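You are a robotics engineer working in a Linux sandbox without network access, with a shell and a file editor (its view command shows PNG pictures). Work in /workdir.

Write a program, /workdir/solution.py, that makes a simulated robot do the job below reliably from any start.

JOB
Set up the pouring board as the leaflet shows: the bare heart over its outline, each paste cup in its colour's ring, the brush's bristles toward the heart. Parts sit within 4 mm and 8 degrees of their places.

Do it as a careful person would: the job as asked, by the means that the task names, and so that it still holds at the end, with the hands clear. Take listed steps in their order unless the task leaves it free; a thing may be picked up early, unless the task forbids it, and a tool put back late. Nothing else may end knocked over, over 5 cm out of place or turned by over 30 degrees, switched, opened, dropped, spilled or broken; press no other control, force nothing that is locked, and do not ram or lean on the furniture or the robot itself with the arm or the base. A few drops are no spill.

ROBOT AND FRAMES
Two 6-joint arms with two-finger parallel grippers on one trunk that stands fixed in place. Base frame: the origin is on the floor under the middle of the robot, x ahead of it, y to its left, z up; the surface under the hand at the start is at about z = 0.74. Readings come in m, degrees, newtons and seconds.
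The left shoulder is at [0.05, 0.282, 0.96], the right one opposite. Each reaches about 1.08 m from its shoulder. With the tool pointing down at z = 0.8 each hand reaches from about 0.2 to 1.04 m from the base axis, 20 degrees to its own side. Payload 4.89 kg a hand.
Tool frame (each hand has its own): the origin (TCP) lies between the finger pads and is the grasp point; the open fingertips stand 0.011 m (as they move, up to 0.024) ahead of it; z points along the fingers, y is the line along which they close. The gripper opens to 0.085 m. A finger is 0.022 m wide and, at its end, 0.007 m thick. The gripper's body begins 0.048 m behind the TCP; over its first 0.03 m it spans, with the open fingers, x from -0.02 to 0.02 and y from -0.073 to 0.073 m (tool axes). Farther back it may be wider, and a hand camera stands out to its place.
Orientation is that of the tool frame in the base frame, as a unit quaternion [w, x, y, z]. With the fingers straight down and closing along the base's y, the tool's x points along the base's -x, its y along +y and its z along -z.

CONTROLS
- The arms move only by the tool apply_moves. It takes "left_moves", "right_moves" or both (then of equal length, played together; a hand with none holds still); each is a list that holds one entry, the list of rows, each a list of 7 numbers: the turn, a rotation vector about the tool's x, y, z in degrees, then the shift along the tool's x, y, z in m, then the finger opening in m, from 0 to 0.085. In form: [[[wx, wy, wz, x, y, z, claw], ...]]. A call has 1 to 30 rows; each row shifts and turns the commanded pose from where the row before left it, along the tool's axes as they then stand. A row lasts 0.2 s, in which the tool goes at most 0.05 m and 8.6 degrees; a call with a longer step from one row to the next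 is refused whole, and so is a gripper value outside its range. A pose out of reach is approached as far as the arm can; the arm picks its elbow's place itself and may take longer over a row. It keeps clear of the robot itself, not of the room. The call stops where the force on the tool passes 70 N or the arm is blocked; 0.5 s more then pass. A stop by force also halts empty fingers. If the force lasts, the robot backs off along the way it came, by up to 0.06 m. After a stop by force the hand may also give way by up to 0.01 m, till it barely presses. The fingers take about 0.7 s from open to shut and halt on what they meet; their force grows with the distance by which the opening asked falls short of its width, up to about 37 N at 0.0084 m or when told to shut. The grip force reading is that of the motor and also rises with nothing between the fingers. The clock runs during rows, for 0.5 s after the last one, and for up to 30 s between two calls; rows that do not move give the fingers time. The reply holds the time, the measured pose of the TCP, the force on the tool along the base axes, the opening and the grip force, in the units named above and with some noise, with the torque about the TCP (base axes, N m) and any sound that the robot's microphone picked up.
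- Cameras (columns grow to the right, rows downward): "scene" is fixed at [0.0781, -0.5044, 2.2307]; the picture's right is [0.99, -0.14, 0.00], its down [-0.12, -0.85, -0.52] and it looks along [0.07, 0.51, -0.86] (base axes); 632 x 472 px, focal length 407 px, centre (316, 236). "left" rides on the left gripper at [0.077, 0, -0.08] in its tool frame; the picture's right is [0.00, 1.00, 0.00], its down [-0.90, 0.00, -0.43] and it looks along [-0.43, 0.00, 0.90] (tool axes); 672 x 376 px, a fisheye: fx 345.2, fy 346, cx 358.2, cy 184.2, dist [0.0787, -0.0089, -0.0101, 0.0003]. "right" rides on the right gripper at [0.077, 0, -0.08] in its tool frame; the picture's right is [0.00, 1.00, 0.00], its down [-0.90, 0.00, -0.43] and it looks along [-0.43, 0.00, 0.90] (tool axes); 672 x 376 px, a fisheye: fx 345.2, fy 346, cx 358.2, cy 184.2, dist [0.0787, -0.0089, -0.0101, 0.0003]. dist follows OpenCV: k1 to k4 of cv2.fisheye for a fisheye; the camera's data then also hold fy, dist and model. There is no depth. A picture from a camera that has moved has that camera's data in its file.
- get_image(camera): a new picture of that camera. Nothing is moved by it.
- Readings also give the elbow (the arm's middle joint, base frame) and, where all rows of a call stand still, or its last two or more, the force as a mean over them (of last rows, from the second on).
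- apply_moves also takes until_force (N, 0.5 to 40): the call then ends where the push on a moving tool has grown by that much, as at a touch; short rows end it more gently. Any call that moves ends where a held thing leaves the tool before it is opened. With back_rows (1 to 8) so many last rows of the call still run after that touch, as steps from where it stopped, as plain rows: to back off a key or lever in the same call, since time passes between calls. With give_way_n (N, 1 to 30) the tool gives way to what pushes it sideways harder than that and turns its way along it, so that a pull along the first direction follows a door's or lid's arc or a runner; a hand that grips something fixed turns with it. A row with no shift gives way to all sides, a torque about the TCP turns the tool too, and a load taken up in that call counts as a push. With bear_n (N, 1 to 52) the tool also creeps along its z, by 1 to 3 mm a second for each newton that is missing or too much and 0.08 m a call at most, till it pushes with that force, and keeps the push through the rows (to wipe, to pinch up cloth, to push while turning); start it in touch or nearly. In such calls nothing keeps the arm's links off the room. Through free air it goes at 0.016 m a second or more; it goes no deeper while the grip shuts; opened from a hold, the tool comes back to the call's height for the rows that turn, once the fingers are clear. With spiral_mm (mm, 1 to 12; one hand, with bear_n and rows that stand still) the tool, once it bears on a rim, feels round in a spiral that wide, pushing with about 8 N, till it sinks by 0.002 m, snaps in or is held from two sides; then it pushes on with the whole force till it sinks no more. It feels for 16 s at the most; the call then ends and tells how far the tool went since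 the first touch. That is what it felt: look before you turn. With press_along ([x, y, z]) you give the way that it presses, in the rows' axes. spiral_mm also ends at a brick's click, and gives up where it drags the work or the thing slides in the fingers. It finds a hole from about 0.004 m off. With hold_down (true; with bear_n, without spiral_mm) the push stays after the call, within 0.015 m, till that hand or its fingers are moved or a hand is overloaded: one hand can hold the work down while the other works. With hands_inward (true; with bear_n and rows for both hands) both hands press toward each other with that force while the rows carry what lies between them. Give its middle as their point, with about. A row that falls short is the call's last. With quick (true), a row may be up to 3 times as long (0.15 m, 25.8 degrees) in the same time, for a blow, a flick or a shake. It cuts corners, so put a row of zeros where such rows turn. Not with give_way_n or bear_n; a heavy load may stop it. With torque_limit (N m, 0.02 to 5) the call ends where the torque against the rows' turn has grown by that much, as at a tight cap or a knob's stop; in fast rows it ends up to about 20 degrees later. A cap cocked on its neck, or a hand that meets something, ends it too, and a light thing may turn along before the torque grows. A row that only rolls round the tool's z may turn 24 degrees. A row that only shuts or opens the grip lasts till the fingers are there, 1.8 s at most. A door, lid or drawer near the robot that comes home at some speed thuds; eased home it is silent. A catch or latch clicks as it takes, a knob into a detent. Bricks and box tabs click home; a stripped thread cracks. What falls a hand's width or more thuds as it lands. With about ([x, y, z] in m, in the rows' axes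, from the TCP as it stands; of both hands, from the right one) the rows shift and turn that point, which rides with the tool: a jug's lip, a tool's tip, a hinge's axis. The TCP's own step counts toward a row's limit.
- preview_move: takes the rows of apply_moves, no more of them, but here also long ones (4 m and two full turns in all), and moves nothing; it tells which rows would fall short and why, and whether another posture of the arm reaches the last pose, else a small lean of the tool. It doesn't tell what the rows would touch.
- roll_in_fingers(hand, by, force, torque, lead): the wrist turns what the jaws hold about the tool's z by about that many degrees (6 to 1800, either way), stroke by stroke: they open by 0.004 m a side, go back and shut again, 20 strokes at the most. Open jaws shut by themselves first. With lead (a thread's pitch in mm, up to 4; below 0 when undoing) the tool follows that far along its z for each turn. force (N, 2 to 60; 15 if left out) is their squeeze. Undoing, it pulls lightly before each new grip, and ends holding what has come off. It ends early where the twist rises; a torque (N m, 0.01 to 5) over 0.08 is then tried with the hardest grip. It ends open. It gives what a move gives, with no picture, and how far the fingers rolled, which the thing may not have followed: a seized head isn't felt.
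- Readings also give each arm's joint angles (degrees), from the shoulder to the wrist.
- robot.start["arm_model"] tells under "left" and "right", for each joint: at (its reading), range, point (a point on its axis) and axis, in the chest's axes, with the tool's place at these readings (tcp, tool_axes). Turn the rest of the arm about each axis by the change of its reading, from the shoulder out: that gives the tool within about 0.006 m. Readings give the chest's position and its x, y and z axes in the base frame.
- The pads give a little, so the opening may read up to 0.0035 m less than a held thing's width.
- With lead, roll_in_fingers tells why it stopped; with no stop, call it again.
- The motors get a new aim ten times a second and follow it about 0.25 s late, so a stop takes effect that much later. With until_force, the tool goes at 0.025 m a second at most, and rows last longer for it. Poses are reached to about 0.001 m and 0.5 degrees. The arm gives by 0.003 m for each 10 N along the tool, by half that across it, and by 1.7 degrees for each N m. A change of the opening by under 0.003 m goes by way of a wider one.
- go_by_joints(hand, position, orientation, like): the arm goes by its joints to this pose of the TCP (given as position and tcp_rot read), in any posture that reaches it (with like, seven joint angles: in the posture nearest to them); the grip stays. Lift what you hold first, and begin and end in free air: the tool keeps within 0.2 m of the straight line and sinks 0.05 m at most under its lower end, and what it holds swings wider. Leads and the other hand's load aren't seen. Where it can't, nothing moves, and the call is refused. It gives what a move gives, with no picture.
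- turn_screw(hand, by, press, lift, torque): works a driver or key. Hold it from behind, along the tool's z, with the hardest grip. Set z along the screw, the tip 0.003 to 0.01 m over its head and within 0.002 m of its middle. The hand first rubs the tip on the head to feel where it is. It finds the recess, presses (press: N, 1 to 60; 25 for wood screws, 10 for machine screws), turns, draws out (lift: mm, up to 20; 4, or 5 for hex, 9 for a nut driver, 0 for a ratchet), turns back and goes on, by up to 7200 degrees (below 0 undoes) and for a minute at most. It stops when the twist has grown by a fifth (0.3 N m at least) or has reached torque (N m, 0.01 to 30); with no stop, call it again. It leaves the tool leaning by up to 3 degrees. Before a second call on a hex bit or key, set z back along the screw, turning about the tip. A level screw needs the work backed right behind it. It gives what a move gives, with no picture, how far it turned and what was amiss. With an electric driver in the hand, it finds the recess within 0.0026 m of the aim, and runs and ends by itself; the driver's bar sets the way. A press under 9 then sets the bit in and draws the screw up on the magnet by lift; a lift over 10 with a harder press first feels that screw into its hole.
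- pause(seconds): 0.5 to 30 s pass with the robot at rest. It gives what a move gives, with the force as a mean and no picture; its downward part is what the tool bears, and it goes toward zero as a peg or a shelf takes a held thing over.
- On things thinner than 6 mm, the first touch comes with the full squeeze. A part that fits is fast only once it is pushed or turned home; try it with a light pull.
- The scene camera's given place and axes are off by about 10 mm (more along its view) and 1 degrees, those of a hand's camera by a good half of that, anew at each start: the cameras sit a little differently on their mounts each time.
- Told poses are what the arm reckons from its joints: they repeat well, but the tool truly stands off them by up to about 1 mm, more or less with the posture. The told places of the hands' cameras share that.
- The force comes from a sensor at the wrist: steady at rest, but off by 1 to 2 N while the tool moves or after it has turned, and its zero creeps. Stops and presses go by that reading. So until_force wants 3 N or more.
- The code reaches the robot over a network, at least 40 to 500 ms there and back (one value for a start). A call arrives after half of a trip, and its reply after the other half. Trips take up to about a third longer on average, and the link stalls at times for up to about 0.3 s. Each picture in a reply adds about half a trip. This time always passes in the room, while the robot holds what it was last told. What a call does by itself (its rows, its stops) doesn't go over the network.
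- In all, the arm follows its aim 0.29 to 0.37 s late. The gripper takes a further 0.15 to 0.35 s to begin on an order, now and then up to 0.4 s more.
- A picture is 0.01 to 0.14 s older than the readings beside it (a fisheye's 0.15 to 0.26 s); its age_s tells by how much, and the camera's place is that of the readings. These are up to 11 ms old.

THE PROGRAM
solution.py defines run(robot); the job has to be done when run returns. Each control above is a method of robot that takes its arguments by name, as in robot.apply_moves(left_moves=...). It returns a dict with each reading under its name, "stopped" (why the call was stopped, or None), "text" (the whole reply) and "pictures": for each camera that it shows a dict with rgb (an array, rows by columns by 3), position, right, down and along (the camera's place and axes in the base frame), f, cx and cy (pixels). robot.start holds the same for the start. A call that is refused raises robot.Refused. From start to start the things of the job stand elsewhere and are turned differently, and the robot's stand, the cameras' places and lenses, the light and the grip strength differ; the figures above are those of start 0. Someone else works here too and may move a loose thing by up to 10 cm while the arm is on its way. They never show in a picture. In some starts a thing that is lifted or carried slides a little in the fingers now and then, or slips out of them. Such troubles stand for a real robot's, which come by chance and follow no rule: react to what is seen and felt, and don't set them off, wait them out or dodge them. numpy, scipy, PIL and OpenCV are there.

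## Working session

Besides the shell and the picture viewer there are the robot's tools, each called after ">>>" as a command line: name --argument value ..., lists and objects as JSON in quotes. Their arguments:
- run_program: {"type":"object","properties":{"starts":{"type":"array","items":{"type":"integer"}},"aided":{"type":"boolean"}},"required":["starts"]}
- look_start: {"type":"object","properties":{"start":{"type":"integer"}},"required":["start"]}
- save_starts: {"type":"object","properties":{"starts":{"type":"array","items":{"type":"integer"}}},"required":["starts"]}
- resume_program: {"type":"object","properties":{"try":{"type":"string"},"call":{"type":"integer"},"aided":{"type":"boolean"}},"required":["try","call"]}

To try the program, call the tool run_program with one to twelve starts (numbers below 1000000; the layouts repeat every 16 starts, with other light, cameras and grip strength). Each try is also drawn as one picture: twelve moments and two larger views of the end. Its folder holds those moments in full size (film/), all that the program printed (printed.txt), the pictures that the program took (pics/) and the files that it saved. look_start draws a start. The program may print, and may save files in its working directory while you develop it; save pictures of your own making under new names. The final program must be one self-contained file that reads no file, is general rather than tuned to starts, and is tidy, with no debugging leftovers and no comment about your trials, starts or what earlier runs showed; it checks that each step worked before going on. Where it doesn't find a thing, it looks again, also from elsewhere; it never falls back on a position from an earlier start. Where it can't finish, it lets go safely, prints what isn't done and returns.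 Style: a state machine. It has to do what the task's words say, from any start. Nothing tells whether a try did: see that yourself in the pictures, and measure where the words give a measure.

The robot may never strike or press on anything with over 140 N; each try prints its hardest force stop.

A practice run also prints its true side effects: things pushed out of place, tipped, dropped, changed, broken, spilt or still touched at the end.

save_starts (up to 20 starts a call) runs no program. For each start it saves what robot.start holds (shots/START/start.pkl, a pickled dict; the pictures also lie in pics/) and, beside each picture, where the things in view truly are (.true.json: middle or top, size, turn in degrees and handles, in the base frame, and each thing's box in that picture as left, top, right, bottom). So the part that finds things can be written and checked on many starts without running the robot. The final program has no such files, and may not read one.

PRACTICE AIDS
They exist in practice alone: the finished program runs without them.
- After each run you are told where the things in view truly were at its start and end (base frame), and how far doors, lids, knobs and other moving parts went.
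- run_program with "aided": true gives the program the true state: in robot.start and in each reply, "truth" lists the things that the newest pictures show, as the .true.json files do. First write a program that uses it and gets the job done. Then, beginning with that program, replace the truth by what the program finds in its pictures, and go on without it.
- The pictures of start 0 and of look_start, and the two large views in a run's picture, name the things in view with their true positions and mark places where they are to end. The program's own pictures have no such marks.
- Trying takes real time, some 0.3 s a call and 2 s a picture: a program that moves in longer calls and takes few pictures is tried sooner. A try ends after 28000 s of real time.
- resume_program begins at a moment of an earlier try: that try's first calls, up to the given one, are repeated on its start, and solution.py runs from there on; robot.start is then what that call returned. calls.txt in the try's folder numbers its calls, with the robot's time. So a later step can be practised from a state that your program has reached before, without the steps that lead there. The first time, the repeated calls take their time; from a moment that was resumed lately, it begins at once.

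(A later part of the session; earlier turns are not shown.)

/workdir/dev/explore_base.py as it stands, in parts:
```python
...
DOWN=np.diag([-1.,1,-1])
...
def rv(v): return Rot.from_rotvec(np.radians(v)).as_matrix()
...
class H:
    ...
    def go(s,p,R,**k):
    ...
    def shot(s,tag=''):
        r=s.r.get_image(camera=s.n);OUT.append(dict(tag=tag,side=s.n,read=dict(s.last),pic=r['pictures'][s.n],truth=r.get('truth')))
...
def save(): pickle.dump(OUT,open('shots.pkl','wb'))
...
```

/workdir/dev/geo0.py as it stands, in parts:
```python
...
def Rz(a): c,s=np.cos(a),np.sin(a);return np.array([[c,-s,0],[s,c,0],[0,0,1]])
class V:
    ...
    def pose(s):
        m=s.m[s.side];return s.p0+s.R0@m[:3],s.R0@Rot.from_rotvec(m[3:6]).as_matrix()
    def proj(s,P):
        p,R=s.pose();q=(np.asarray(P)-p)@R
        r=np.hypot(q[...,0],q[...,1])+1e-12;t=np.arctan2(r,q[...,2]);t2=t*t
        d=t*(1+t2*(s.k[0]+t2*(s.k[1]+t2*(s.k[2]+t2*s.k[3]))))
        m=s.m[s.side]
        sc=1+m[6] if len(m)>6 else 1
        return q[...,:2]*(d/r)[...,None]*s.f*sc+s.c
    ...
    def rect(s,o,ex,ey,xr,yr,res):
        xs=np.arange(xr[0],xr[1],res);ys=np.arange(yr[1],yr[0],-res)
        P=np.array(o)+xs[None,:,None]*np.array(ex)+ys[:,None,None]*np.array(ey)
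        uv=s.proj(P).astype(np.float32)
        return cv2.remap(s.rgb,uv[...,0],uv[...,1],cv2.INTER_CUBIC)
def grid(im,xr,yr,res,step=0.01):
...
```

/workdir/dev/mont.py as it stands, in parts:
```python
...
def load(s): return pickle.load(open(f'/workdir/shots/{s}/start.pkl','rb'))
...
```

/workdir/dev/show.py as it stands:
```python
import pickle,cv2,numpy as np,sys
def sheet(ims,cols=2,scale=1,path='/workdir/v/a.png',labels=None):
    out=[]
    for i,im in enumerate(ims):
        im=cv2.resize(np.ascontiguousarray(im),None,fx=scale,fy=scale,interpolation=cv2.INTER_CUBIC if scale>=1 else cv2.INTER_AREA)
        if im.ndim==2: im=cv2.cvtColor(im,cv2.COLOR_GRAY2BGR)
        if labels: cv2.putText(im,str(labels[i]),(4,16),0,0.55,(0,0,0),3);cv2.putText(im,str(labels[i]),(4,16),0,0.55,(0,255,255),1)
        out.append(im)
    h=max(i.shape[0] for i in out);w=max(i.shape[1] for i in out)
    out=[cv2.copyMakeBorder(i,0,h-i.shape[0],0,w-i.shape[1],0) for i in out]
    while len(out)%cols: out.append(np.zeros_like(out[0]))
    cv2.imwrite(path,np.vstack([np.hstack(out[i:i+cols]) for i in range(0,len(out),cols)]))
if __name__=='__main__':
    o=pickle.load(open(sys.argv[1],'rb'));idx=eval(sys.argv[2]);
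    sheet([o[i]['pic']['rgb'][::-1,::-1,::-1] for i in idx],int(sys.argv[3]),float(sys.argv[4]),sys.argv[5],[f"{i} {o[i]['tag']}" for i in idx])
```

View /workdir/v/a.png

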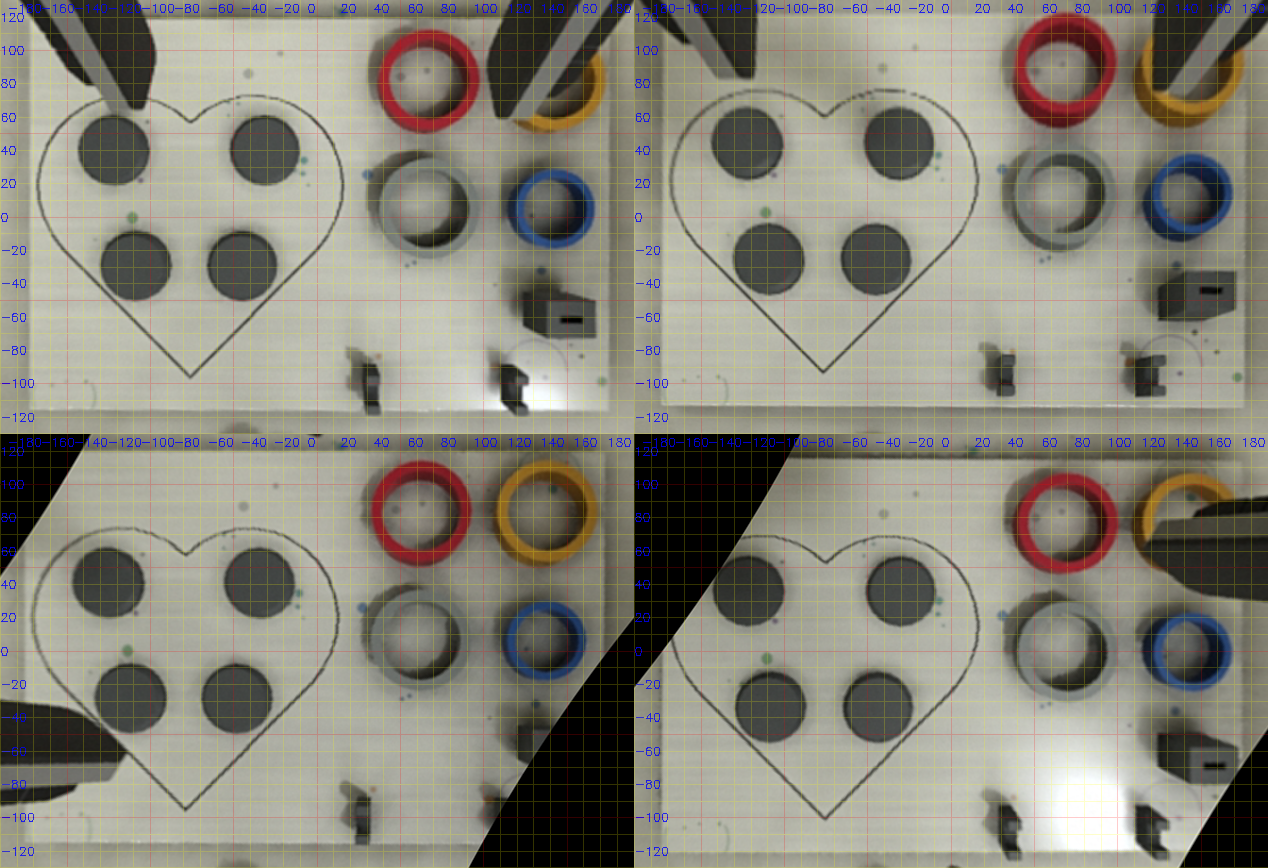

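```bash
cd /workdir/dev; cat > m2.py <<'E'
from geo0 import *
from show import sheet
o=pickle.load(open('../runs/004_start2/shots.pkl','rb'))
M={'left':np.zeros(7),'right':np.zeros(7)}
vs=[V(s['pic'],s['side'],M) for s in o]
use=[0,1,2,3,4,5,6,7,8,9,10,11,26,27,28,16,17,22]
P=dict(bx=0.719,by=0.214,yaw=np.radians(-88),z=0.752,hx=-0.075,ty=-0.094,s=0.105,
 d1x=0.043,d1y=0.038,d2x=0.0305,d2y=-0.029,dr=0.0205,dz=0.002,
 rx=0.063,ry=0.076,gx=0.133,gy=0.076,sx=0.063,sy=0.005,ux=0.133,uy=0.005,ro=0.028,ri=0.022,uo=0.0225,ui=0.0175,rz=0.013,
 kx=0.136,ky=-0.054,kw=0.0125,kh=0.0095,kz=0.03,sw=0.006,sh=0.0018,W=0.17,Hh=0.115)
def circ(x,y,z,r,n=36,a0=0,a1=2*np.pi):
    a=a0+(np.arange(n)+.5)/n*(a1-a0);N=np.c_[np.cos(a),np.sin(a),0*a];return np.array([x,y,z])+r*N,N
def seg(a,b,n):
    a=np.array(a);b=np.array(b);t=(np.arange(n)+1)/(n+1);d=(b-a)/np.linalg.norm(b-a);return a+t[:,None]*(b-a),np.tile([d[1],-d[0],0],(n,1))
def box(x,y,z,w,h,n):
    c=[(x-w,y-h,z),(x+w,y-h,z),(x+w,y+h,z),(x-w,y+h,z)]
    s=[seg(c[i],c[(i+1)%4],n) for i in range(4)];return np.vstack([a for a,_ in s]),np.vstack([b for _,b in s])
def model(p):
    s=p['s'];q=s/np.sqrt(2);hx=p['hx'];ty=p['ty'];E=[]
    E.append((*seg((hx,ty,0),(hx+q,ty+q,0),20),'line'));E.append((*seg((hx-q,ty+q,0),(hx,ty,0),20),'line'))
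    E.append((*circ(hx+q/2,ty+1.5*q,0,s/2,30,-np.pi/4,3*np.pi/4),'line'));E.append((*circ(hx-q/2,ty+1.5*q,0,s/2,30,np.pi/4,5*np.pi/4),'line'))
    for sg in(-1,1):
        for k in '12': E.append((*circ(hx+sg*p[f'd{k}x'],p[f'd{k}y'],p['dz'],p['dr'],24),'disc'))
    for k in 'rgsu':
        E.append((*circ(p[k+'x'],p[k+'y'],p['rz'],p['uo' if k=='u' else 'ro']),'far'))
        a,n=circ(p[k+'x'],p[k+'y'],p['rz'],p['ui' if k=='u' else 'ri']);E.append((a,-n,'far'))
    E.append((*box(p['kx'],p['ky'],p['kz'],p['kw'],p['kh'],6),'far'))
    E.append((*box(p['kx'],p['ky'],p['kz'],p['sw'],p['sh'],3),'dark'))
    E.append((*box(0,0,0,p['W'],p['Hh'],25),'edge'))
    X=np.vstack([e[0] for e in E]);N=np.vstack([e[1] for e in E]);K=np.concatenate([[e[2]]*len(e[0]) for e in E])
    R=Rz(p['yaw']);return X@R.T+[p['bx'],p['by'],p['z']],N@R.T,K
def measure(v,X,N,K,w):
    uv=v.proj(X);T=np.cross([0,0,1],N);t=v.proj(X+1e-4*T)-uv;t/=np.linalg.norm(t,axis=1)[:,None];n=np.c_[t[:,1],-t[:,0]]
    n*=np.sign(((v.proj(X+1e-4*N)-uv)*n).sum(1))[:,None]
    d=np.arange(-w-2,w+2.01,0.25);S=uv[:,None]+d[None,:,None]*n[:,None]
    pr=np.stack([map_coordinates(v.img[...,c],[S[...,1],S[...,0]],order=1) for c in range(3)],-1);L=pr.mean(-1)
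    g=pr[:,12:-4]-pr[:,4:-12];line=(L[:,16:]+L[:,:-16])/2-L[:,8:-8]-0.5*abs(L[:,16:]-L[:,:-16])
    sc=np.where((K=='line')[:,None],line,np.where(np.isin(K,['disc','dark'])[:,None],g.mean(-1),np.linalg.norm(g,axis=-1)/1.7))
    i=sc.argmax(1);ok=(i>0)&(i<sc.shape[1]-1)&(sc.max(1)>np.where(K=='dark',8,12))&(uv[:,0]>8)&(uv[:,0]<664)&(uv[:,1]>8)&(uv[:,1]<368)
    ray=X-v.pose()[0];ray/=np.linalg.norm(ray,axis=1)[:,None];face=(ray*N).sum(1)
    ok&=np.where(K=='far',face>0.05,True)&np.where(K=='edge',face<-0.1,True)&np.where(K=='disc',face>-0.3,True)
    ok&=~((uv[:,1]>250)&(abs(uv[:,0]-358)>110))
    j=np.clip(i,1,sc.shape[1]-2);r=np.arange(len(j));a,b,c=sc[r,j-1],sc[r,j],sc[r,j+1]
    off=d[8:-8][j]+0.25*np.clip(0.5*(a-c)/(a-2*b+c-1e-9),-1,1)
    return np.flatnonzero(ok),(uv+off[:,None]*n)[ok],n[ok]
def solve(free,w,mf,kinds=None):
    X,N,K=model(P)
    ms=[measure(vs[i],X,N,K,w) for i in use]
    if kinds: ms=[tuple(a[np.isin(K[m[0]],kinds)] for a in m) for m in ms]
    def res(x):
        P.update(zip(free,x));M['left'][:mf]=x[len(free):len(free)+mf];M['right'][:mf]=x[len(free)+mf:]
        X=model(P)[0]
        return np.concatenate([((vs[i].proj(X[m[0]])-m[1])*m[2]).sum(1) for i,m in zip(use,ms)]+[M['left'][:6]*20,M['right'][:6]*20])
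    r=least_squares(res,np.r_[[P[k] for k in free],M['left'][:mf],M['right'][:mf]],loss='cauchy',f_scale=max(0.4,w/6),x_scale=1e-3,max_nfev=25)
    e=res(r.x);print(w,len(e),np.median(abs(e)),M['left']*1000,M['right']*1000)
    k=0;out=[]
    for m in ms: out.append(np.median(abs(e[k:k+len(m[0])])) if len(m[0]) else 0);k+=len(m[0])
    return np.array(out)
base=['bx','by','yaw','z']
for w in (14,10,6): solve(base,w,6,['line','disc'])
allp=[k for k in P if k not in('hx','ty','W','Hh')]
for w in (6,4,3): solve(allp,w,6,['line','disc','far','dark'])
for w in (5,3,2,2): e=solve([k for k in P],w,6)
print(e);print({k:round(float(v)*1000,2) for k,v in P.items()},np.degrees(P['yaw']))
pickle.dump((P,M),open('cal2.pkl','wb'))
ims=[]
for i in (5,7,9,10):
    X,N,K=model(P);im=cv2.resize(vs[i].rgb[:,:,::-1],None,fx=2,fy=2,interpolation=cv2.INTER_CUBIC)
    for u in vs[i].proj(X): cv2.circle(im,(int(u[0]*2+1),int(u[1]*2+1)),1,(0,255,0),-1)
    ims.append(im[::-1,::-1])
sheet(ims[1:3],1)
e=solve([k for k in P],2,7);print({k:round(float(v)*1000,2) for k,v in P.items()})
E
time python3 m2.py
```

```text
14 2058 0.4311518797982663 [-0.9683 -2.1729  2.1056 -1.4986  7.3488  1.6954  0.    ] [ -4.0315   0.2152   9.4063 -19.1715   6.4701  -7.0044   0.    ]
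10 1994 0.3803869209766906 [-1.1164 -2.2124  2.0361 -1.7794  7.9919  1.7896  0.    ] [ -3.6028   0.053    9.5692 -19.8936   5.0195  -7.7535   0.    ]
6 1994 0.3671403844969816 [-1.122  -2.2058  2.0346 -1.7888  8.0163  1.8694  0.    ] [ -3.51    -0.2803   9.5874 -20.8766   4.8907  -7.5746   0.    ]
6 3567 0.26799893758033166 [-0.7025 -2.0733  2.0558 -1.2955  6.5298  2.0796  0.    ] [ -2.3825   1.1821   8.5328 -15.7995   1.1791  -5.5918   0.    ]
4 3664 0.2558204599712145 [-0.7248 -2.115   2.0819 -1.3664  6.6018  1.9112  0.    ] [ -2.454    1.2715   8.5246 -15.3536   1.3368  -5.5916   0.    ]
3 3691 0.24608281361872764 [-0.7568 -2.0873  2.0744 -1.2319  6.7077  1.9505  0.    ] [ -2.4617   1.3462   8.4917 -15.039    1.3085  -5.4938   0.    ]
5 3718 0.25813100834377195 [-0.671  -2.1393  2.0755 -1.5476  6.4146  1.9453  0.    ] [ -2.1677   1.2713   8.4374 -15.3338   0.5293  -5.5356   0.    ]
3 3803 0.24947982006546238 [-0.7412 -2.0758  2.0736 -1.2046  6.6541  1.9654  0.    ] [ -2.1066   1.3863   8.3958 -14.8106   0.2713  -5.4414   0.    ]
2 3806 0.24546753054879386 [-0.7606 -2.0713  2.0631 -1.1744  6.7108  1.9695  0.    ] [ -2.0741   1.3983   8.3833 -14.7298   0.1749  -5.4271   0.    ]
2 3808 0.2436538933118767 [-0.7601 -2.0722  2.0622 -1.1779  6.711   1.9744  0.    ] [ -2.0523   1.3942   8.3795 -14.7382   0.1077  -5.4589   0.    ]
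[0.203  0.2064 0.3468 0.2434 0.2145 0.2085 0.225  0.1912 0.3238 0.2164 0.278  0.2345 0.3628 0.2784 0.3467 0.3012 0.1259 0.2171]
{'bx': 683.98, 'by': 213.38, 'yaw': -1539.16, 'z': 755.36, 'hx': -74.81, 'ty': -59.73, 's': 104.75, 'd1x': 43.9, 'd1y': 72.01, 'd2x': 30.92, 'd2y': 5.18, 'dr': 20.38, 'dz': 2.66, 'rx': 61.96, 'ry': 109.98, 'gx': 131.88, 'gy': 109.94, 'sx': 62.03, 'sy': 38.18, 'ux': 131.86, 'uy': 38.08, 'ro': 27.91, 'ri': 21.88, 'uo': 21.91, 'ui': 17.4, 'rz': 11.51, 'kx': 135.46, 'ky': -19.89, 'kw': 16.37, 'kh': 9.9, 'kz': 27.49, 'sw': 9.22, 'sh': 1.77, 'W': 169.79, 'Hh': 80.05} -88.18762101429256
2 3807 0.24696531946646483 [-0.7776 -2.0696  2.3067 -1.1697  6.7938  2.0001 -0.9779] [ -2.0601   1.379    8.3486 -14.786    0.1322  -5.4146   0.0748]
{'bx': 684.0, 'by': 213.37, 'yaw': -1539.13, 'z': 755.37, 'hx': -74.81, 'ty': -59.76, 's': 104.76, 'd1x': 43.91, 'd1y': 71.99, 'd2x': 30.92, 'd2y': 5.16, 'dr': 20.38, 'dz': 2.67, 'rx': 61.97, 'ry': 109.97, 'gx': 131.88, 'gy': 109.92, 'sx': 62.03, 'sy': 38.16, 'ux': 131.87, 'uy': 38.05, 'ro': 27.9, 'ri': 21.89, 'uo': 21.9, 'ui': 17.4, 'rz': 11.5, 'kx': 135.46, 'ky': -19.91, 'kw': 16.38, 'kh': 9.91, 'kz': 27.48, 'sw': 9.22, 'sh': 1.77, 'W': 169.78, 'Hh': 80.06}
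real	0m6.162s
user	0m10.464s
sys	0m0.214s
```

View /workdir/v/a.png

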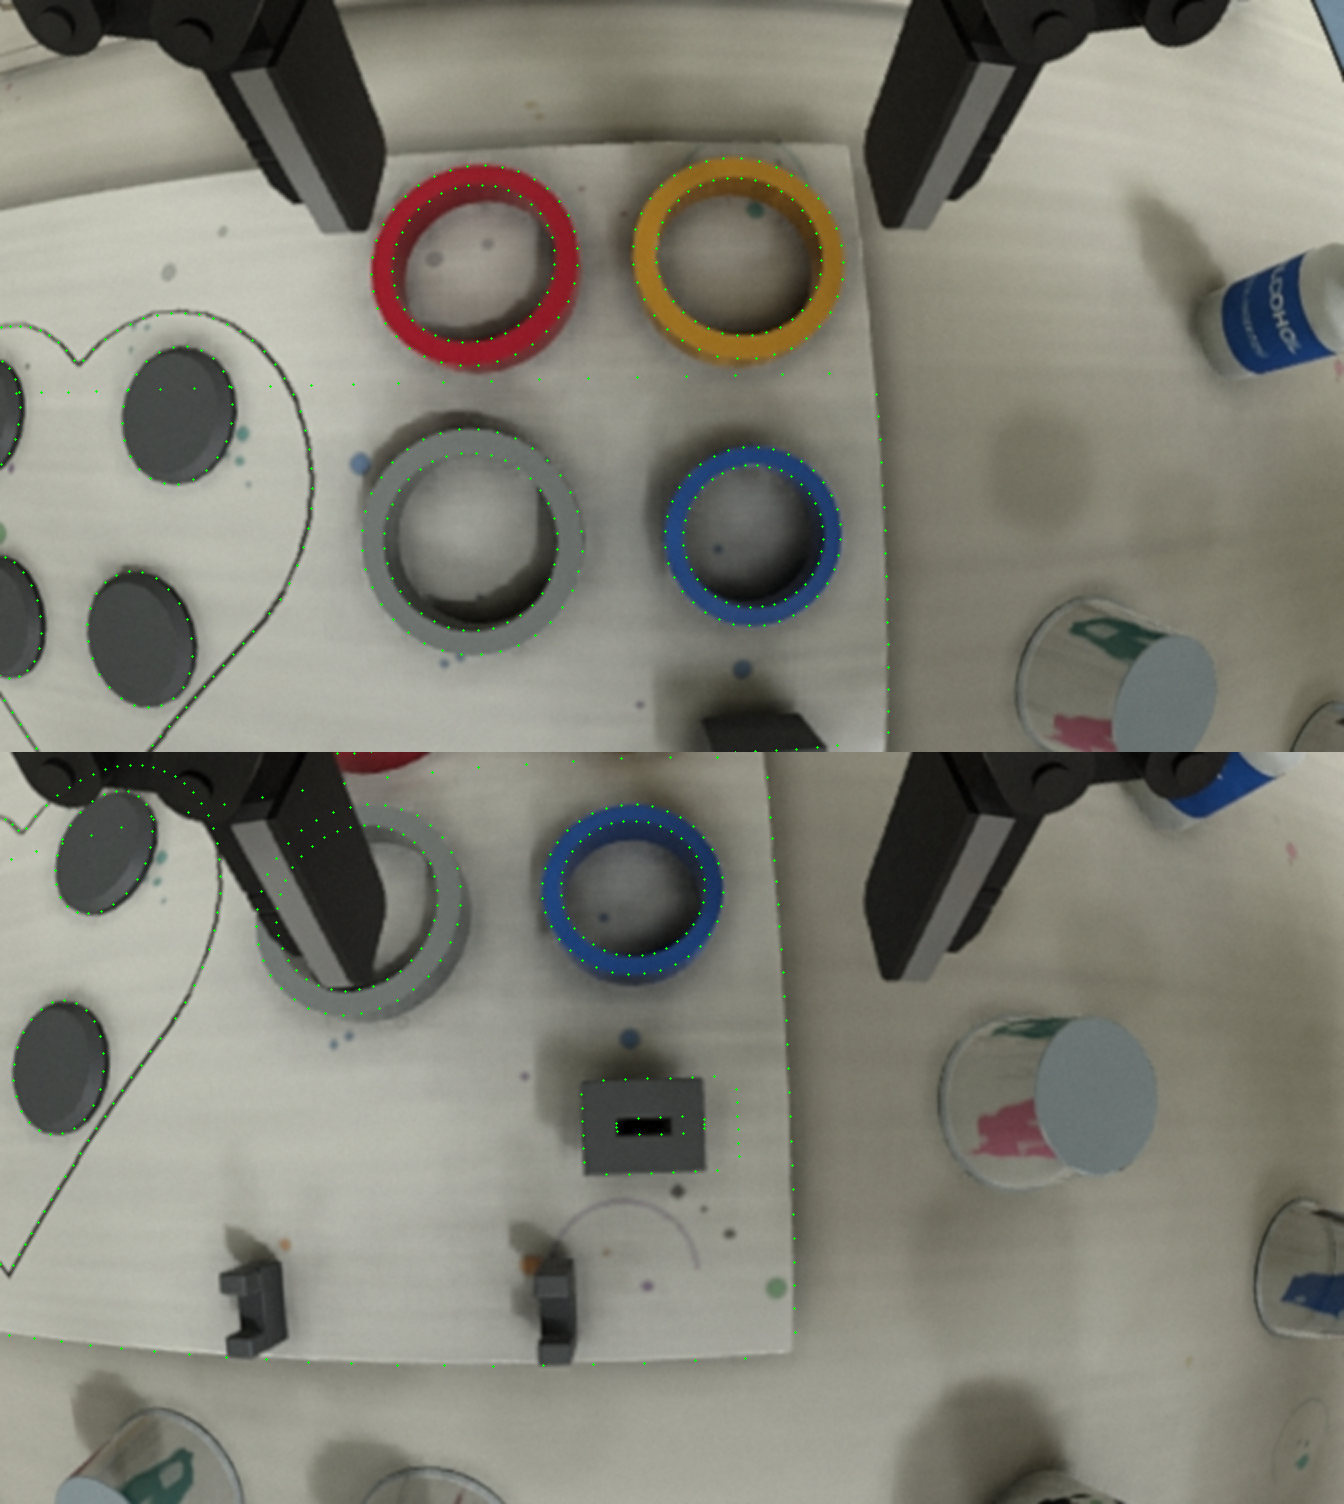

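```bash
cd /workdir/dev; python3 - <<'E'
import re
s=open('m2.py').read()
s=s.replace("z=0.752","z=0.7545").replace("kx=0.136,ky=-0.054,kw=0.0125,kh=0.0095,kz=0.03,sw=0.006","kx=0.132,ky=-0.055,kw=0.013,kh=0.010,kz=0.028,sw=0.0056").replace("ty=-0.094","ty=-0.0947")
s=s.replace("[k for k in P]","[k for k in P if k!='Hh']").replace("rx=0.063,ry=0.076,gx=0.133,gy=0.076,sx=0.063,sy=0.005,ux=0.133,uy=0.005","rx=0.062,ry=0.075,gx=0.132,gy=0.075,sx=0.062,sy=0.003,ux=0.132,uy=0.003")
s=s[:s.index("ims=[]")]
open('m2.py','w').write(s)
E
python3 m2.py | tail -2
cat > m3.py <<'E'
from geo0 import *
from show import sheet
o=pickle.load(open('../runs/004_start2/shots.pkl','rb'))
P,M=pickle.load(open('cal2.pkl','rb'))
vs=[V(s['pic'],s['side'],M) for s in o]
B=np.array([P['bx'],P['by'],P['z']]);R=Rz(P['yaw']);Z=np.array([0,0,1.])
ims=[]
xr=(0.01,0.14);yr=(-0.115,-0.07);res=0.0002
for i in (9,3,10,11): ims.append(grid(vs[i].rect(B+Z*0.02,R[:,0],R[:,1],xr,yr,res),xr,yr,res))
xr=(-0.16,-0.03);yr=(-0.01,0.035)
for x in (0.024,0.104): ims.append(grid(vs[11].rect(B+R[:,0]*x,R[:,1],Z,xr,yr,res),xr,yr,res))
xr=(0.01,0.14)
for i in (10,5): ims.append(grid(vs[i].rect(B+R[:,1]*-0.105,R[:,0],Z,xr,yr,res),xr,yr,res))
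sheet(ims,2)
E
python3 m3.py
```

```text
[0.1973 0.2024 0.3576 0.2505 0.2146 0.2076 0.2343 0.1892 0.3665 0.2    0.2751 0.2365 0.362  0.2967 0.3516 0.2948 0.1256 0.1837]
{'bx': 718.9, 'by': 214.54, 'yaw': -1539.03, 'z': 755.38, 'hx': -74.75, 'ty': -94.66, 's': 104.75, 'd1x': 43.91, 'd1y': 37.09, 'd2x': 30.92, 'd2y': -29.74, 'dr': 20.38, 'dz': 2.66, 'rx': 62.03, 'ry': 75.04, 'gx': 131.95, 'gy': 75.0, 'sx': 62.08, 'sy': 3.24, 'ux': 131.92, 'uy': 3.12, 'ro': 27.91, 'ri': 21.88, 'uo': 21.91, 'ui': 17.4, 'rz': 11.5, 'kx': 131.96, 'ky': -54.86, 'kw': 12.81, 'kh': 9.91, 'kz': 27.5, 'sw': 5.67, 'sh': 1.77, 'W': 169.85, 'Hh': 115.0} -88.17988464805656
```

View /workdir/v/a.png

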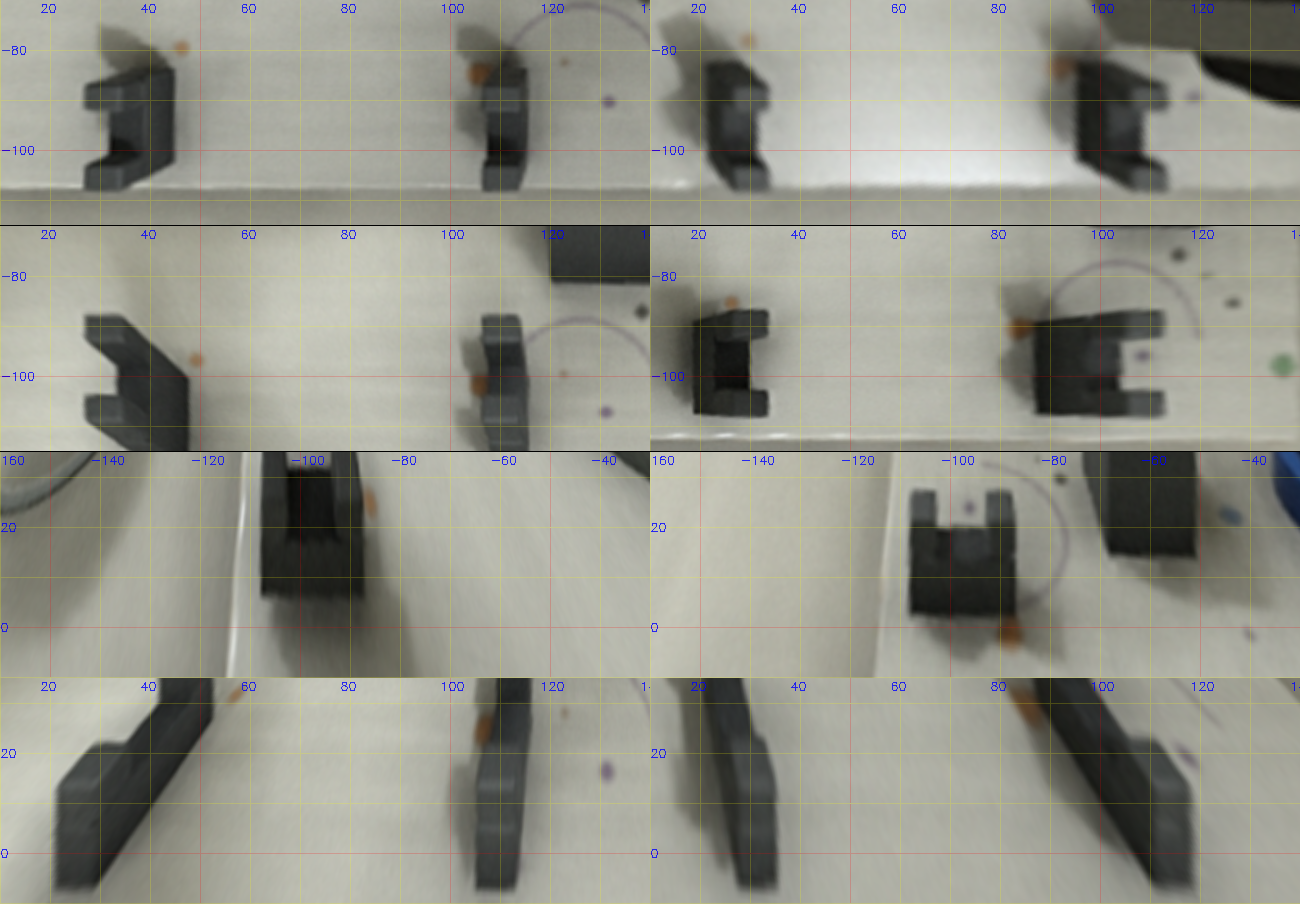

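```bash
cd /workdir/dev; cat > m4.py <<'E'
from geo0 import *
from show import sheet
o=pickle.load(open('../runs/003_start3/shots.pkl','rb'))
M={'left':np.zeros(7)}
v=V(o[8][1]['pictures']['left'],'left',M)
# corners of the printed board in the 2x, 180-degree-turned picture
c=np.array([[436,1104],[856,1119],[831,1383],[441,1363]],float)-[0,752]
uv=np.array([671,375])-(c-0.5)/2
r=v.ray(uv)@v.pose()[1];n=r[:,:2]/r[:,2:]
Hm=cv2.getPerspectiveTransform(np.float32([[-.17,.115],[.17,.115],[.17,-.115],[-.17,-.115]]),np.float32(n))
xr=(-0.18,0.18);yr=(-0.125,0.125);res=0.0003
xs=np.arange(*xr,res);ys=np.arange(yr[1],yr[0],-res);G=np.stack([*np.meshgrid(xs,ys),np.ones((len(ys),len(xs)))],-1)@Hm.T
G/=G[...,2:];uv=v.proj(G@v.pose()[1].T+v.pose()[0]).astype(np.float32)
im=cv2.remap(v.rgb,uv[...,0],uv[...,1],cv2.INTER_CUBIC)
cv2.imwrite('../v/a.png',grid(im,xr,yr,res))
o=pickle.load(open('../runs/004_start2/shots.pkl','rb'))
P,M=pickle.load(open('cal2.pkl','rb'))
vs=[V(s['pic'],s['side'],M) for s in o];Z=np.array([0,0,1.])
B=np.array([0.519,0.439,0.741]);R=Rz(np.radians(-95))
xr=(-0.12,0.1);yr=(-0.045,0.045);res=0.00034
ims=[]
for z in (0.012,0.028,0.04):
    for i in (12,15): ims.append(grid(vs[i].rect(B+Z*z,R[:,0],R[:,1],xr,yr,res),xr,yr,res))
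xr=(-0.04,0.04);yr=(-0.01,0.11);res=0.00025
im2=[]
for i,c in ((21,[0.539,-0.048]),(23,[0.676,-0.031]),(24,[0.788,-0.104]),(23,[0.788,-0.104])):
    c=np.r_[c,0.741];d=c-vs[i].pose()[0];d[2]=0;d/=np.linalg.norm(d)
    im2.append(grid(vs[i].rect(c,np.cross(d,Z),Z,xr,yr,res),xr,yr,res))
sheet(ims,2,path='../v/b.png');sheet(im2,4,path='../v/c.png')
E
python3 m4.py
```

```text
(no output)
```

View /workdir/v/a.png

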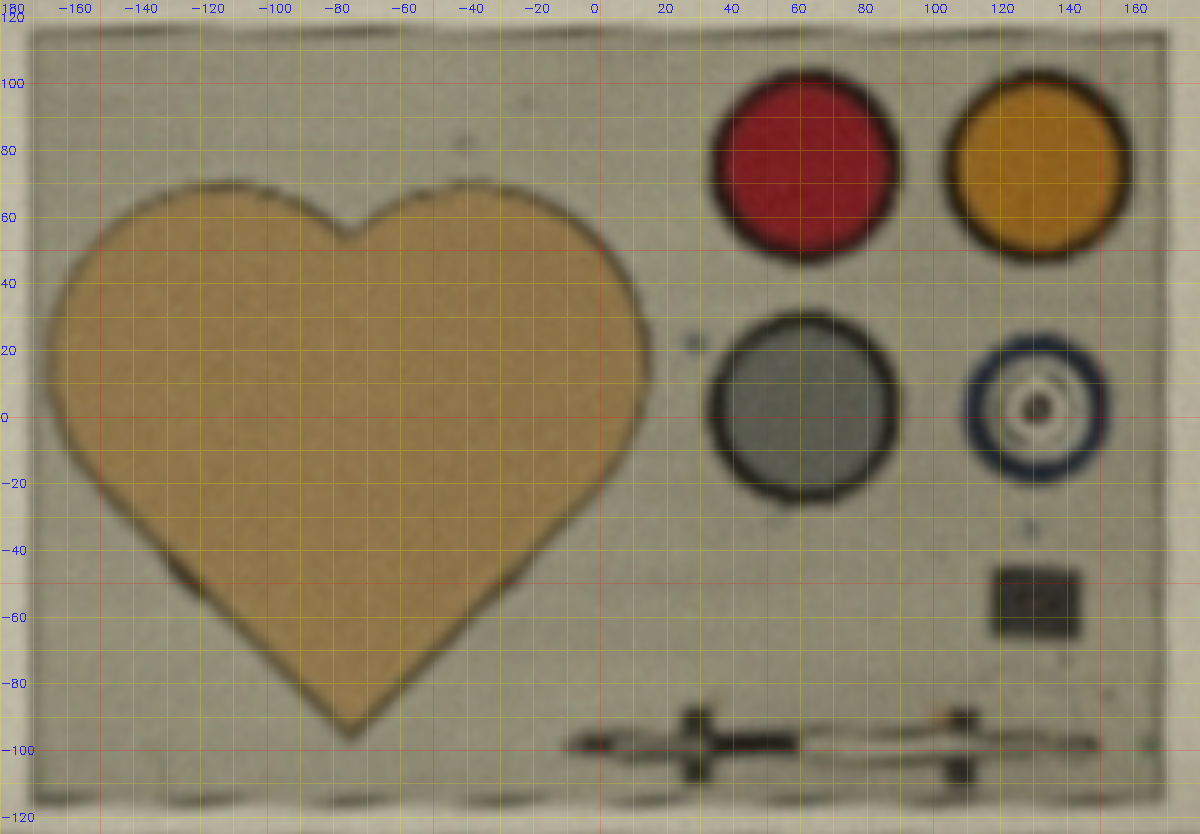

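View /workdir/v/b.png

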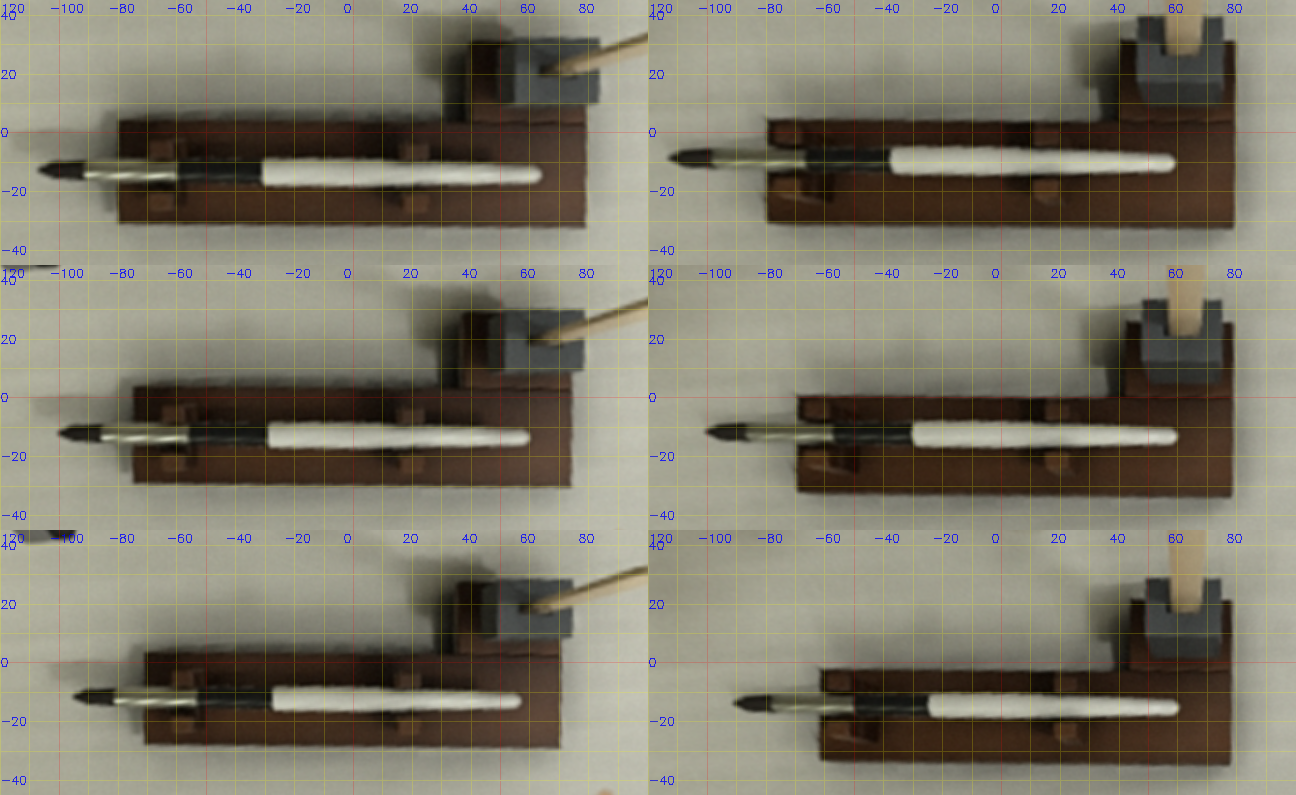

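View /workdir/v/c.png

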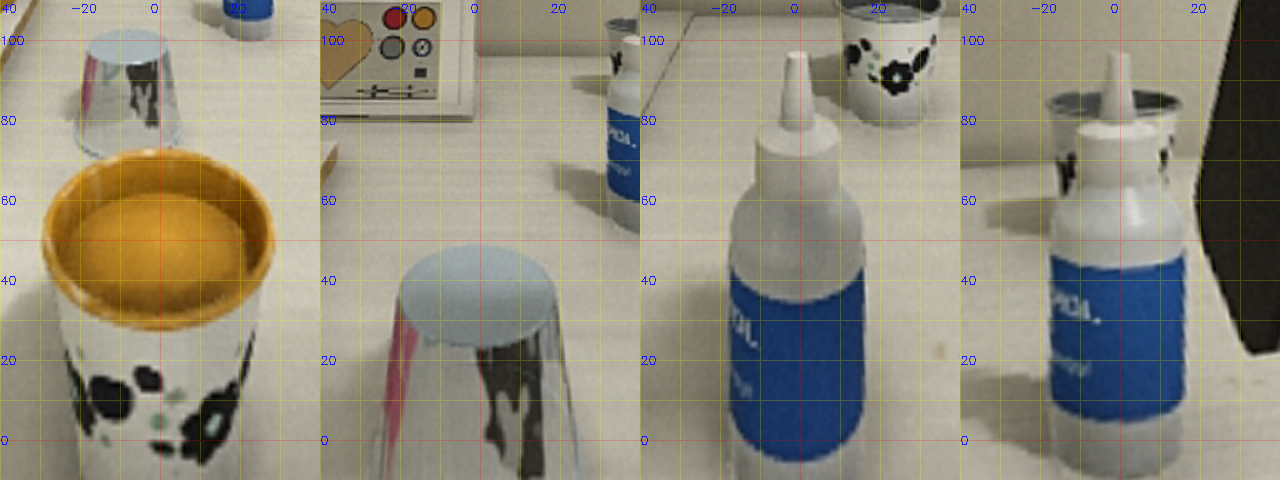

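```bash
cd /workdir; cat dev/explore_base.py - > solution.py <<'E'
def run(robot):
    L=H(robot,'left');Rr=H(robot,'right')
    # right camera looks along +y horizontally at the left hand
    Rr.go([0.6,-0.15,1.0],rv([0,0,90])@DOWN)
    R=rv([0,0,90])@rv([0,25.5-85,0])@DOWN
    Rr.go(np.array([0.6,-0.08,1.05])-R@np.array([0.077,0,-0.08]),R)
    def both(tag):
        Rr.last=L.last;Rr.shot(tag);L.shot(tag)
    L.go([0.6,0.25,0.95],rv([0,0,-90])@DOWN)
    for g in (0.085,0.06,0.04,0.02,0.007,0.0):
        L.gap=g;L.go([0.6,0.25,0.95],rv([0,0,-90])@DOWN);L.go([0.6,0.25,0.95],rv([0,0,-90])@DOWN);both(f'front {g}');print(L.last['left_finger_gap'],L.last['left_finger_force'])
    for g in (0.007,0.085):
        L.gap=g;L.go([0.6,0.25,0.95],DOWN);L.go([0.6,0.25,0.95],DOWN);both(f'side {g}')
    L.go([0.6,0.3,0.85],DOWN);both('wrist')
    save()
E
```

```text
(no output)
```

>>> run_program --starts '[2]'

```text
start 2: the program ran to its end; ended at 42 s after 38 calls; force stops 0; side effects: none; picture: runs/005_start2/film.png
truly, at the start (base frame, m): pouring board middle [0.719, 0.214, 0.761], turned -88.0 degrees; small riser cup middle [0.553, 0.234, 0.76], turned 100.0 degrees; small riser cup middle [0.543, 0.142, 0.76], turned 24.0 degrees; small riser cup middle [0.676, -0.031, 0.76], turned 175.0 degrees; small riser cup middle [0.616, -0.164, 0.76], turned -24.0 degrees; bare plywood heart middle [0.797, 0.527, 0.775], turned -109.0 degrees; red paste cup middle [0.463, -0.165, 0.768], turned 127.0 degrees; gold paste cup middle [0.539, -0.048, 0.768], turned 15.0 degrees; silver paste cup middle [0.957, -0.149, 0.768], turned -123.0 degrees; alcohol dropper middle [0.788, -0.104, 0.789], turned 177.0 degrees; dabbing brush middle [0.509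, 0.46, 0.768], turned -95.0 degrees; upright stir stick middle [0.532, 0.374, 0.809], turned -95.0 degrees; brush holder middle [0.519, 0.439, 0.76], turned -95.0 degrees; purple heart paperweight middle [0.623, -0.355, 0.748], turned -80.0 degrees; board rest middle [0.801, 0.525, 0.756], turned -117.0 degrees; pendant box middle [0.745, -0.355, 0.748], turned -97.0 degrees
truly, at the end (base frame, m): pouring board middle [0.719, 0.214, 0.761], turned -88.0 degrees; small riser cup middle [0.553, 0.234, 0.76], turned 100.0 degrees; small riser cup middle [0.543, 0.142, 0.76], turned 24.0 degrees; small riser cup middle [0.676, -0.031, 0.76], turned 175.0 degrees; small riser cup middle [0.616, -0.164, 0.76], turned -24.0 degrees; bare plywood heart middle [0.797, 0.527, 0.775], turned -109.0 degrees; red paste cup middle [0.463, -0.165, 0.768], turned 127.0 degrees; gold paste cup middle [0.539, -0.048, 0.768], turned 15.0 degrees; silver paste cup middle [0.957, -0.149, 0.768], turned -123.0 degrees; alcohol dropper middle [0.788, -0.104, 0.789], turned 177.0 degrees; dabbing brush middle [0.509, 0.46, 0.768], turned -95.0 degrees; upright stir stick middle [0.532, 0.374, 0.809], turned -95.0 degrees; brush holder middle [0.519, 0.439, 0.76], turned -95.0 degrees; board rest middle [0.801, 0.525, 0.756], turned -117.0 degrees; pouring leaflet middle [1.0, 0.187, 0.873], turned -90.0 degrees; puzzle piece middle [0.671, 0.723, 0.752], turned 10.0 degrees
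truly, parts that move: pink mailer left inner wall turns from 90 (shut) to 0 (open) degrees: -0 at the start, -0 to -0 on the way, -0 at the end
14.0, 0.0, 103.5, 117.4, 90.2, -86.2] [-0.2, -2.9, -0.6]
go 1 [0.6  0.25 0.95] [-0.0001  0.0002 -0.0002] [ 0.1621  0.3242 -0.    ] None [3.6, 13.8, 0.0, 103.7, 117.6, 89.7, -86.4] [0.0, -3.0, -0.3]
go 1 [0.6  0.25 0.95] [ 0.0002 -0.0001  0.0004] [-0.081  -0.2431 -0.    ] None [3.9, 13.9, 0.0, 103.4, 117.2, 90.2, -86.2] [-0.2, -2.8, -0.8]
0.0852 0.1
go 1 [0.6  0.25 0.95] [ 0.0001  0.0002 -0.0004] [ 0.081   0.2431 -0.    ] None [3.6, 13.8, 0.0, 103.7, 117.6, 89.7, -86.4] [0.1, -2.7, -0.8]
go 1 [0.6  0.25 0.95] [ 0.0001 -0.0003  0.0005] [-0.081  -0.2431 -0.    ] None [3.9, 13.9, 0.0, 103.4, 117.3, 90.2, -86.1] [-0.3, -3.1, -0.4]
0.0605 0.0
go 1 [0.6  0.25 0.95] [-0.0002  0.0003 -0.0003] [ 0.081   0.2431 -0.    ] None [3.6, 13.8, 0.0, 103.7, 117.6, 89.7, -86.4] [0.1, -3.2, -0.6]
go 1 [0.6  0.25 0.95] [-0.0001  0.0001 -0.0002] [ 0.     -0.1621 -0.    ] None [3.9, 14.0, 0.0, 103.5, 117.4, 90.2, -86.1] [-0.3, -3.3, -0.8]
0.0404 0.1
go 1 [0.6  0.25 0.95] [-0.0001  0.0001 -0.0002] [ 0.     -0.1621 -0.    ] None [3.9, 14.0, 0.0, 103.5, 117.4, 90.2, -86.1] [-0.2, -2.9, -0.8]
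go 1 [0.6  0.25 0.95] [ 0.0002 -0.0007  0.0003] [ 0.081   0.2431 -0.    ] None [3.7, 13.8, 0.0, 103.6, 117.5, 89.7, -86.3] [-0.2, -3.1, -0.4]
0.0204 0.0
go 1 [0.6  0.25 0.95] [0.     0.0001 0.0002] [ 0.     -0.1621 -0.    ] None [3.8, 13.9, 0.0, 103.4, 117.3, 90.2, -86.2] [0.0, -3.1, -0.9]
go 1 [0.6  0.25 0.95] [0.     0.0001 0.0002] [ 0.     -0.1621 -0.    ] None [3.8, 13.9, 0.0, 103.4, 117.3, 90.2, -86.2] [-0.1, -3.1, -1.0]
0.0068 0.0
go 1 [0.6  0.25 0.95] [-0.0003  0.0005 -0.0006] [ 0.1621  0.3242 -0.    ] None [3.6, 13.8, 0.0, 103.7, 117.7, 89.7, -86.4] [-0.2, -3.3, -0.5]
go 1 [0.6  0.25 0.95] [ 0.0003 -0.0009  0.0005] [-0.5673 -0.081  -0.    ] None [3.9, 14.1, 0.0, 103.0, 116.6, 90.0, -86.1] [-0.1, -3.2, -0.8]
0.0 17.4
go 12 [0.6  0.25 0.95] [0.     0.0003 0.0006] [ 0.      0.     -0.2292] None [3.8, 13.8, 0.0, 103.5, 117.4, 90.0, 3.6] [-0.4, -0.2, -0.2]
go 1 [0.6  0.25 0.95] [ 0.0001  0.0004 -0.0004] [0.     0.     0.3438] None [3.8, 13.9, 0.0, 103.6, 117.5, 90.0, 4.1] [0.1, 0.3, 0.1]
go 1 [0.6  0.25 0.95] [-0.0001  0.0004  0.0006] [ 0.      0.     -0.2292] None [3.8, 13.8, 0.0, 103.5, 117.4, 90.0, 3.5] [-0.2, -0.3, -0.2]
go 1 [0.6  0.25 0.95] [ 0.     -0.0005 -0.0005] [0.     0.     0.3438] None [3.8, 13.9, 0.0, 103.6, 117.5, 90.0, 4.1] [0.0, -0.2, -0.1]
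go 3 [0.6  0.3  0.85] [0.0002 0.     0.    ] [ 0.      0.3438 -0.2292] None [-1.5, 20.4, 0.0, 112.4, 133.1, 90.0, -1.7] [0.1, -0.4, 0.1]
```

```bash
cd /workdir/dev; cat > m5.py <<'E'
from geo0 import *
from show import sheet
o=pickle.load(open('../runs/005_start2/shots.pkl','rb'))
P,M=pickle.load(open('cal2.pkl','rb'))
vs=[V(s['pic'],s['side'],M) for s in o];Z=np.array([0,0,1.])
def br(im): return (255*(im/255.)**0.5).astype(np.uint8)
xr=(-0.11,0.11);yr=(-0.04,0.24);res=0.0005
ims=[]
for i in (0,4,8,10,12,14):
    p=np.array(o[i]['read']['left_position'])
    ims.append(grid(br(vs[i].rect(p,[1,0,0],Z,xr,yr,res)),xr,yr,res))
sheet(ims,3)
sheet([br(vs[i].rgb[::-1,::-1,::-1]) for i in (1,3,5,7,9,11,14,16)],2,path='../v/b.png')
E
python3 m5.py
```

```text
(no output)
```

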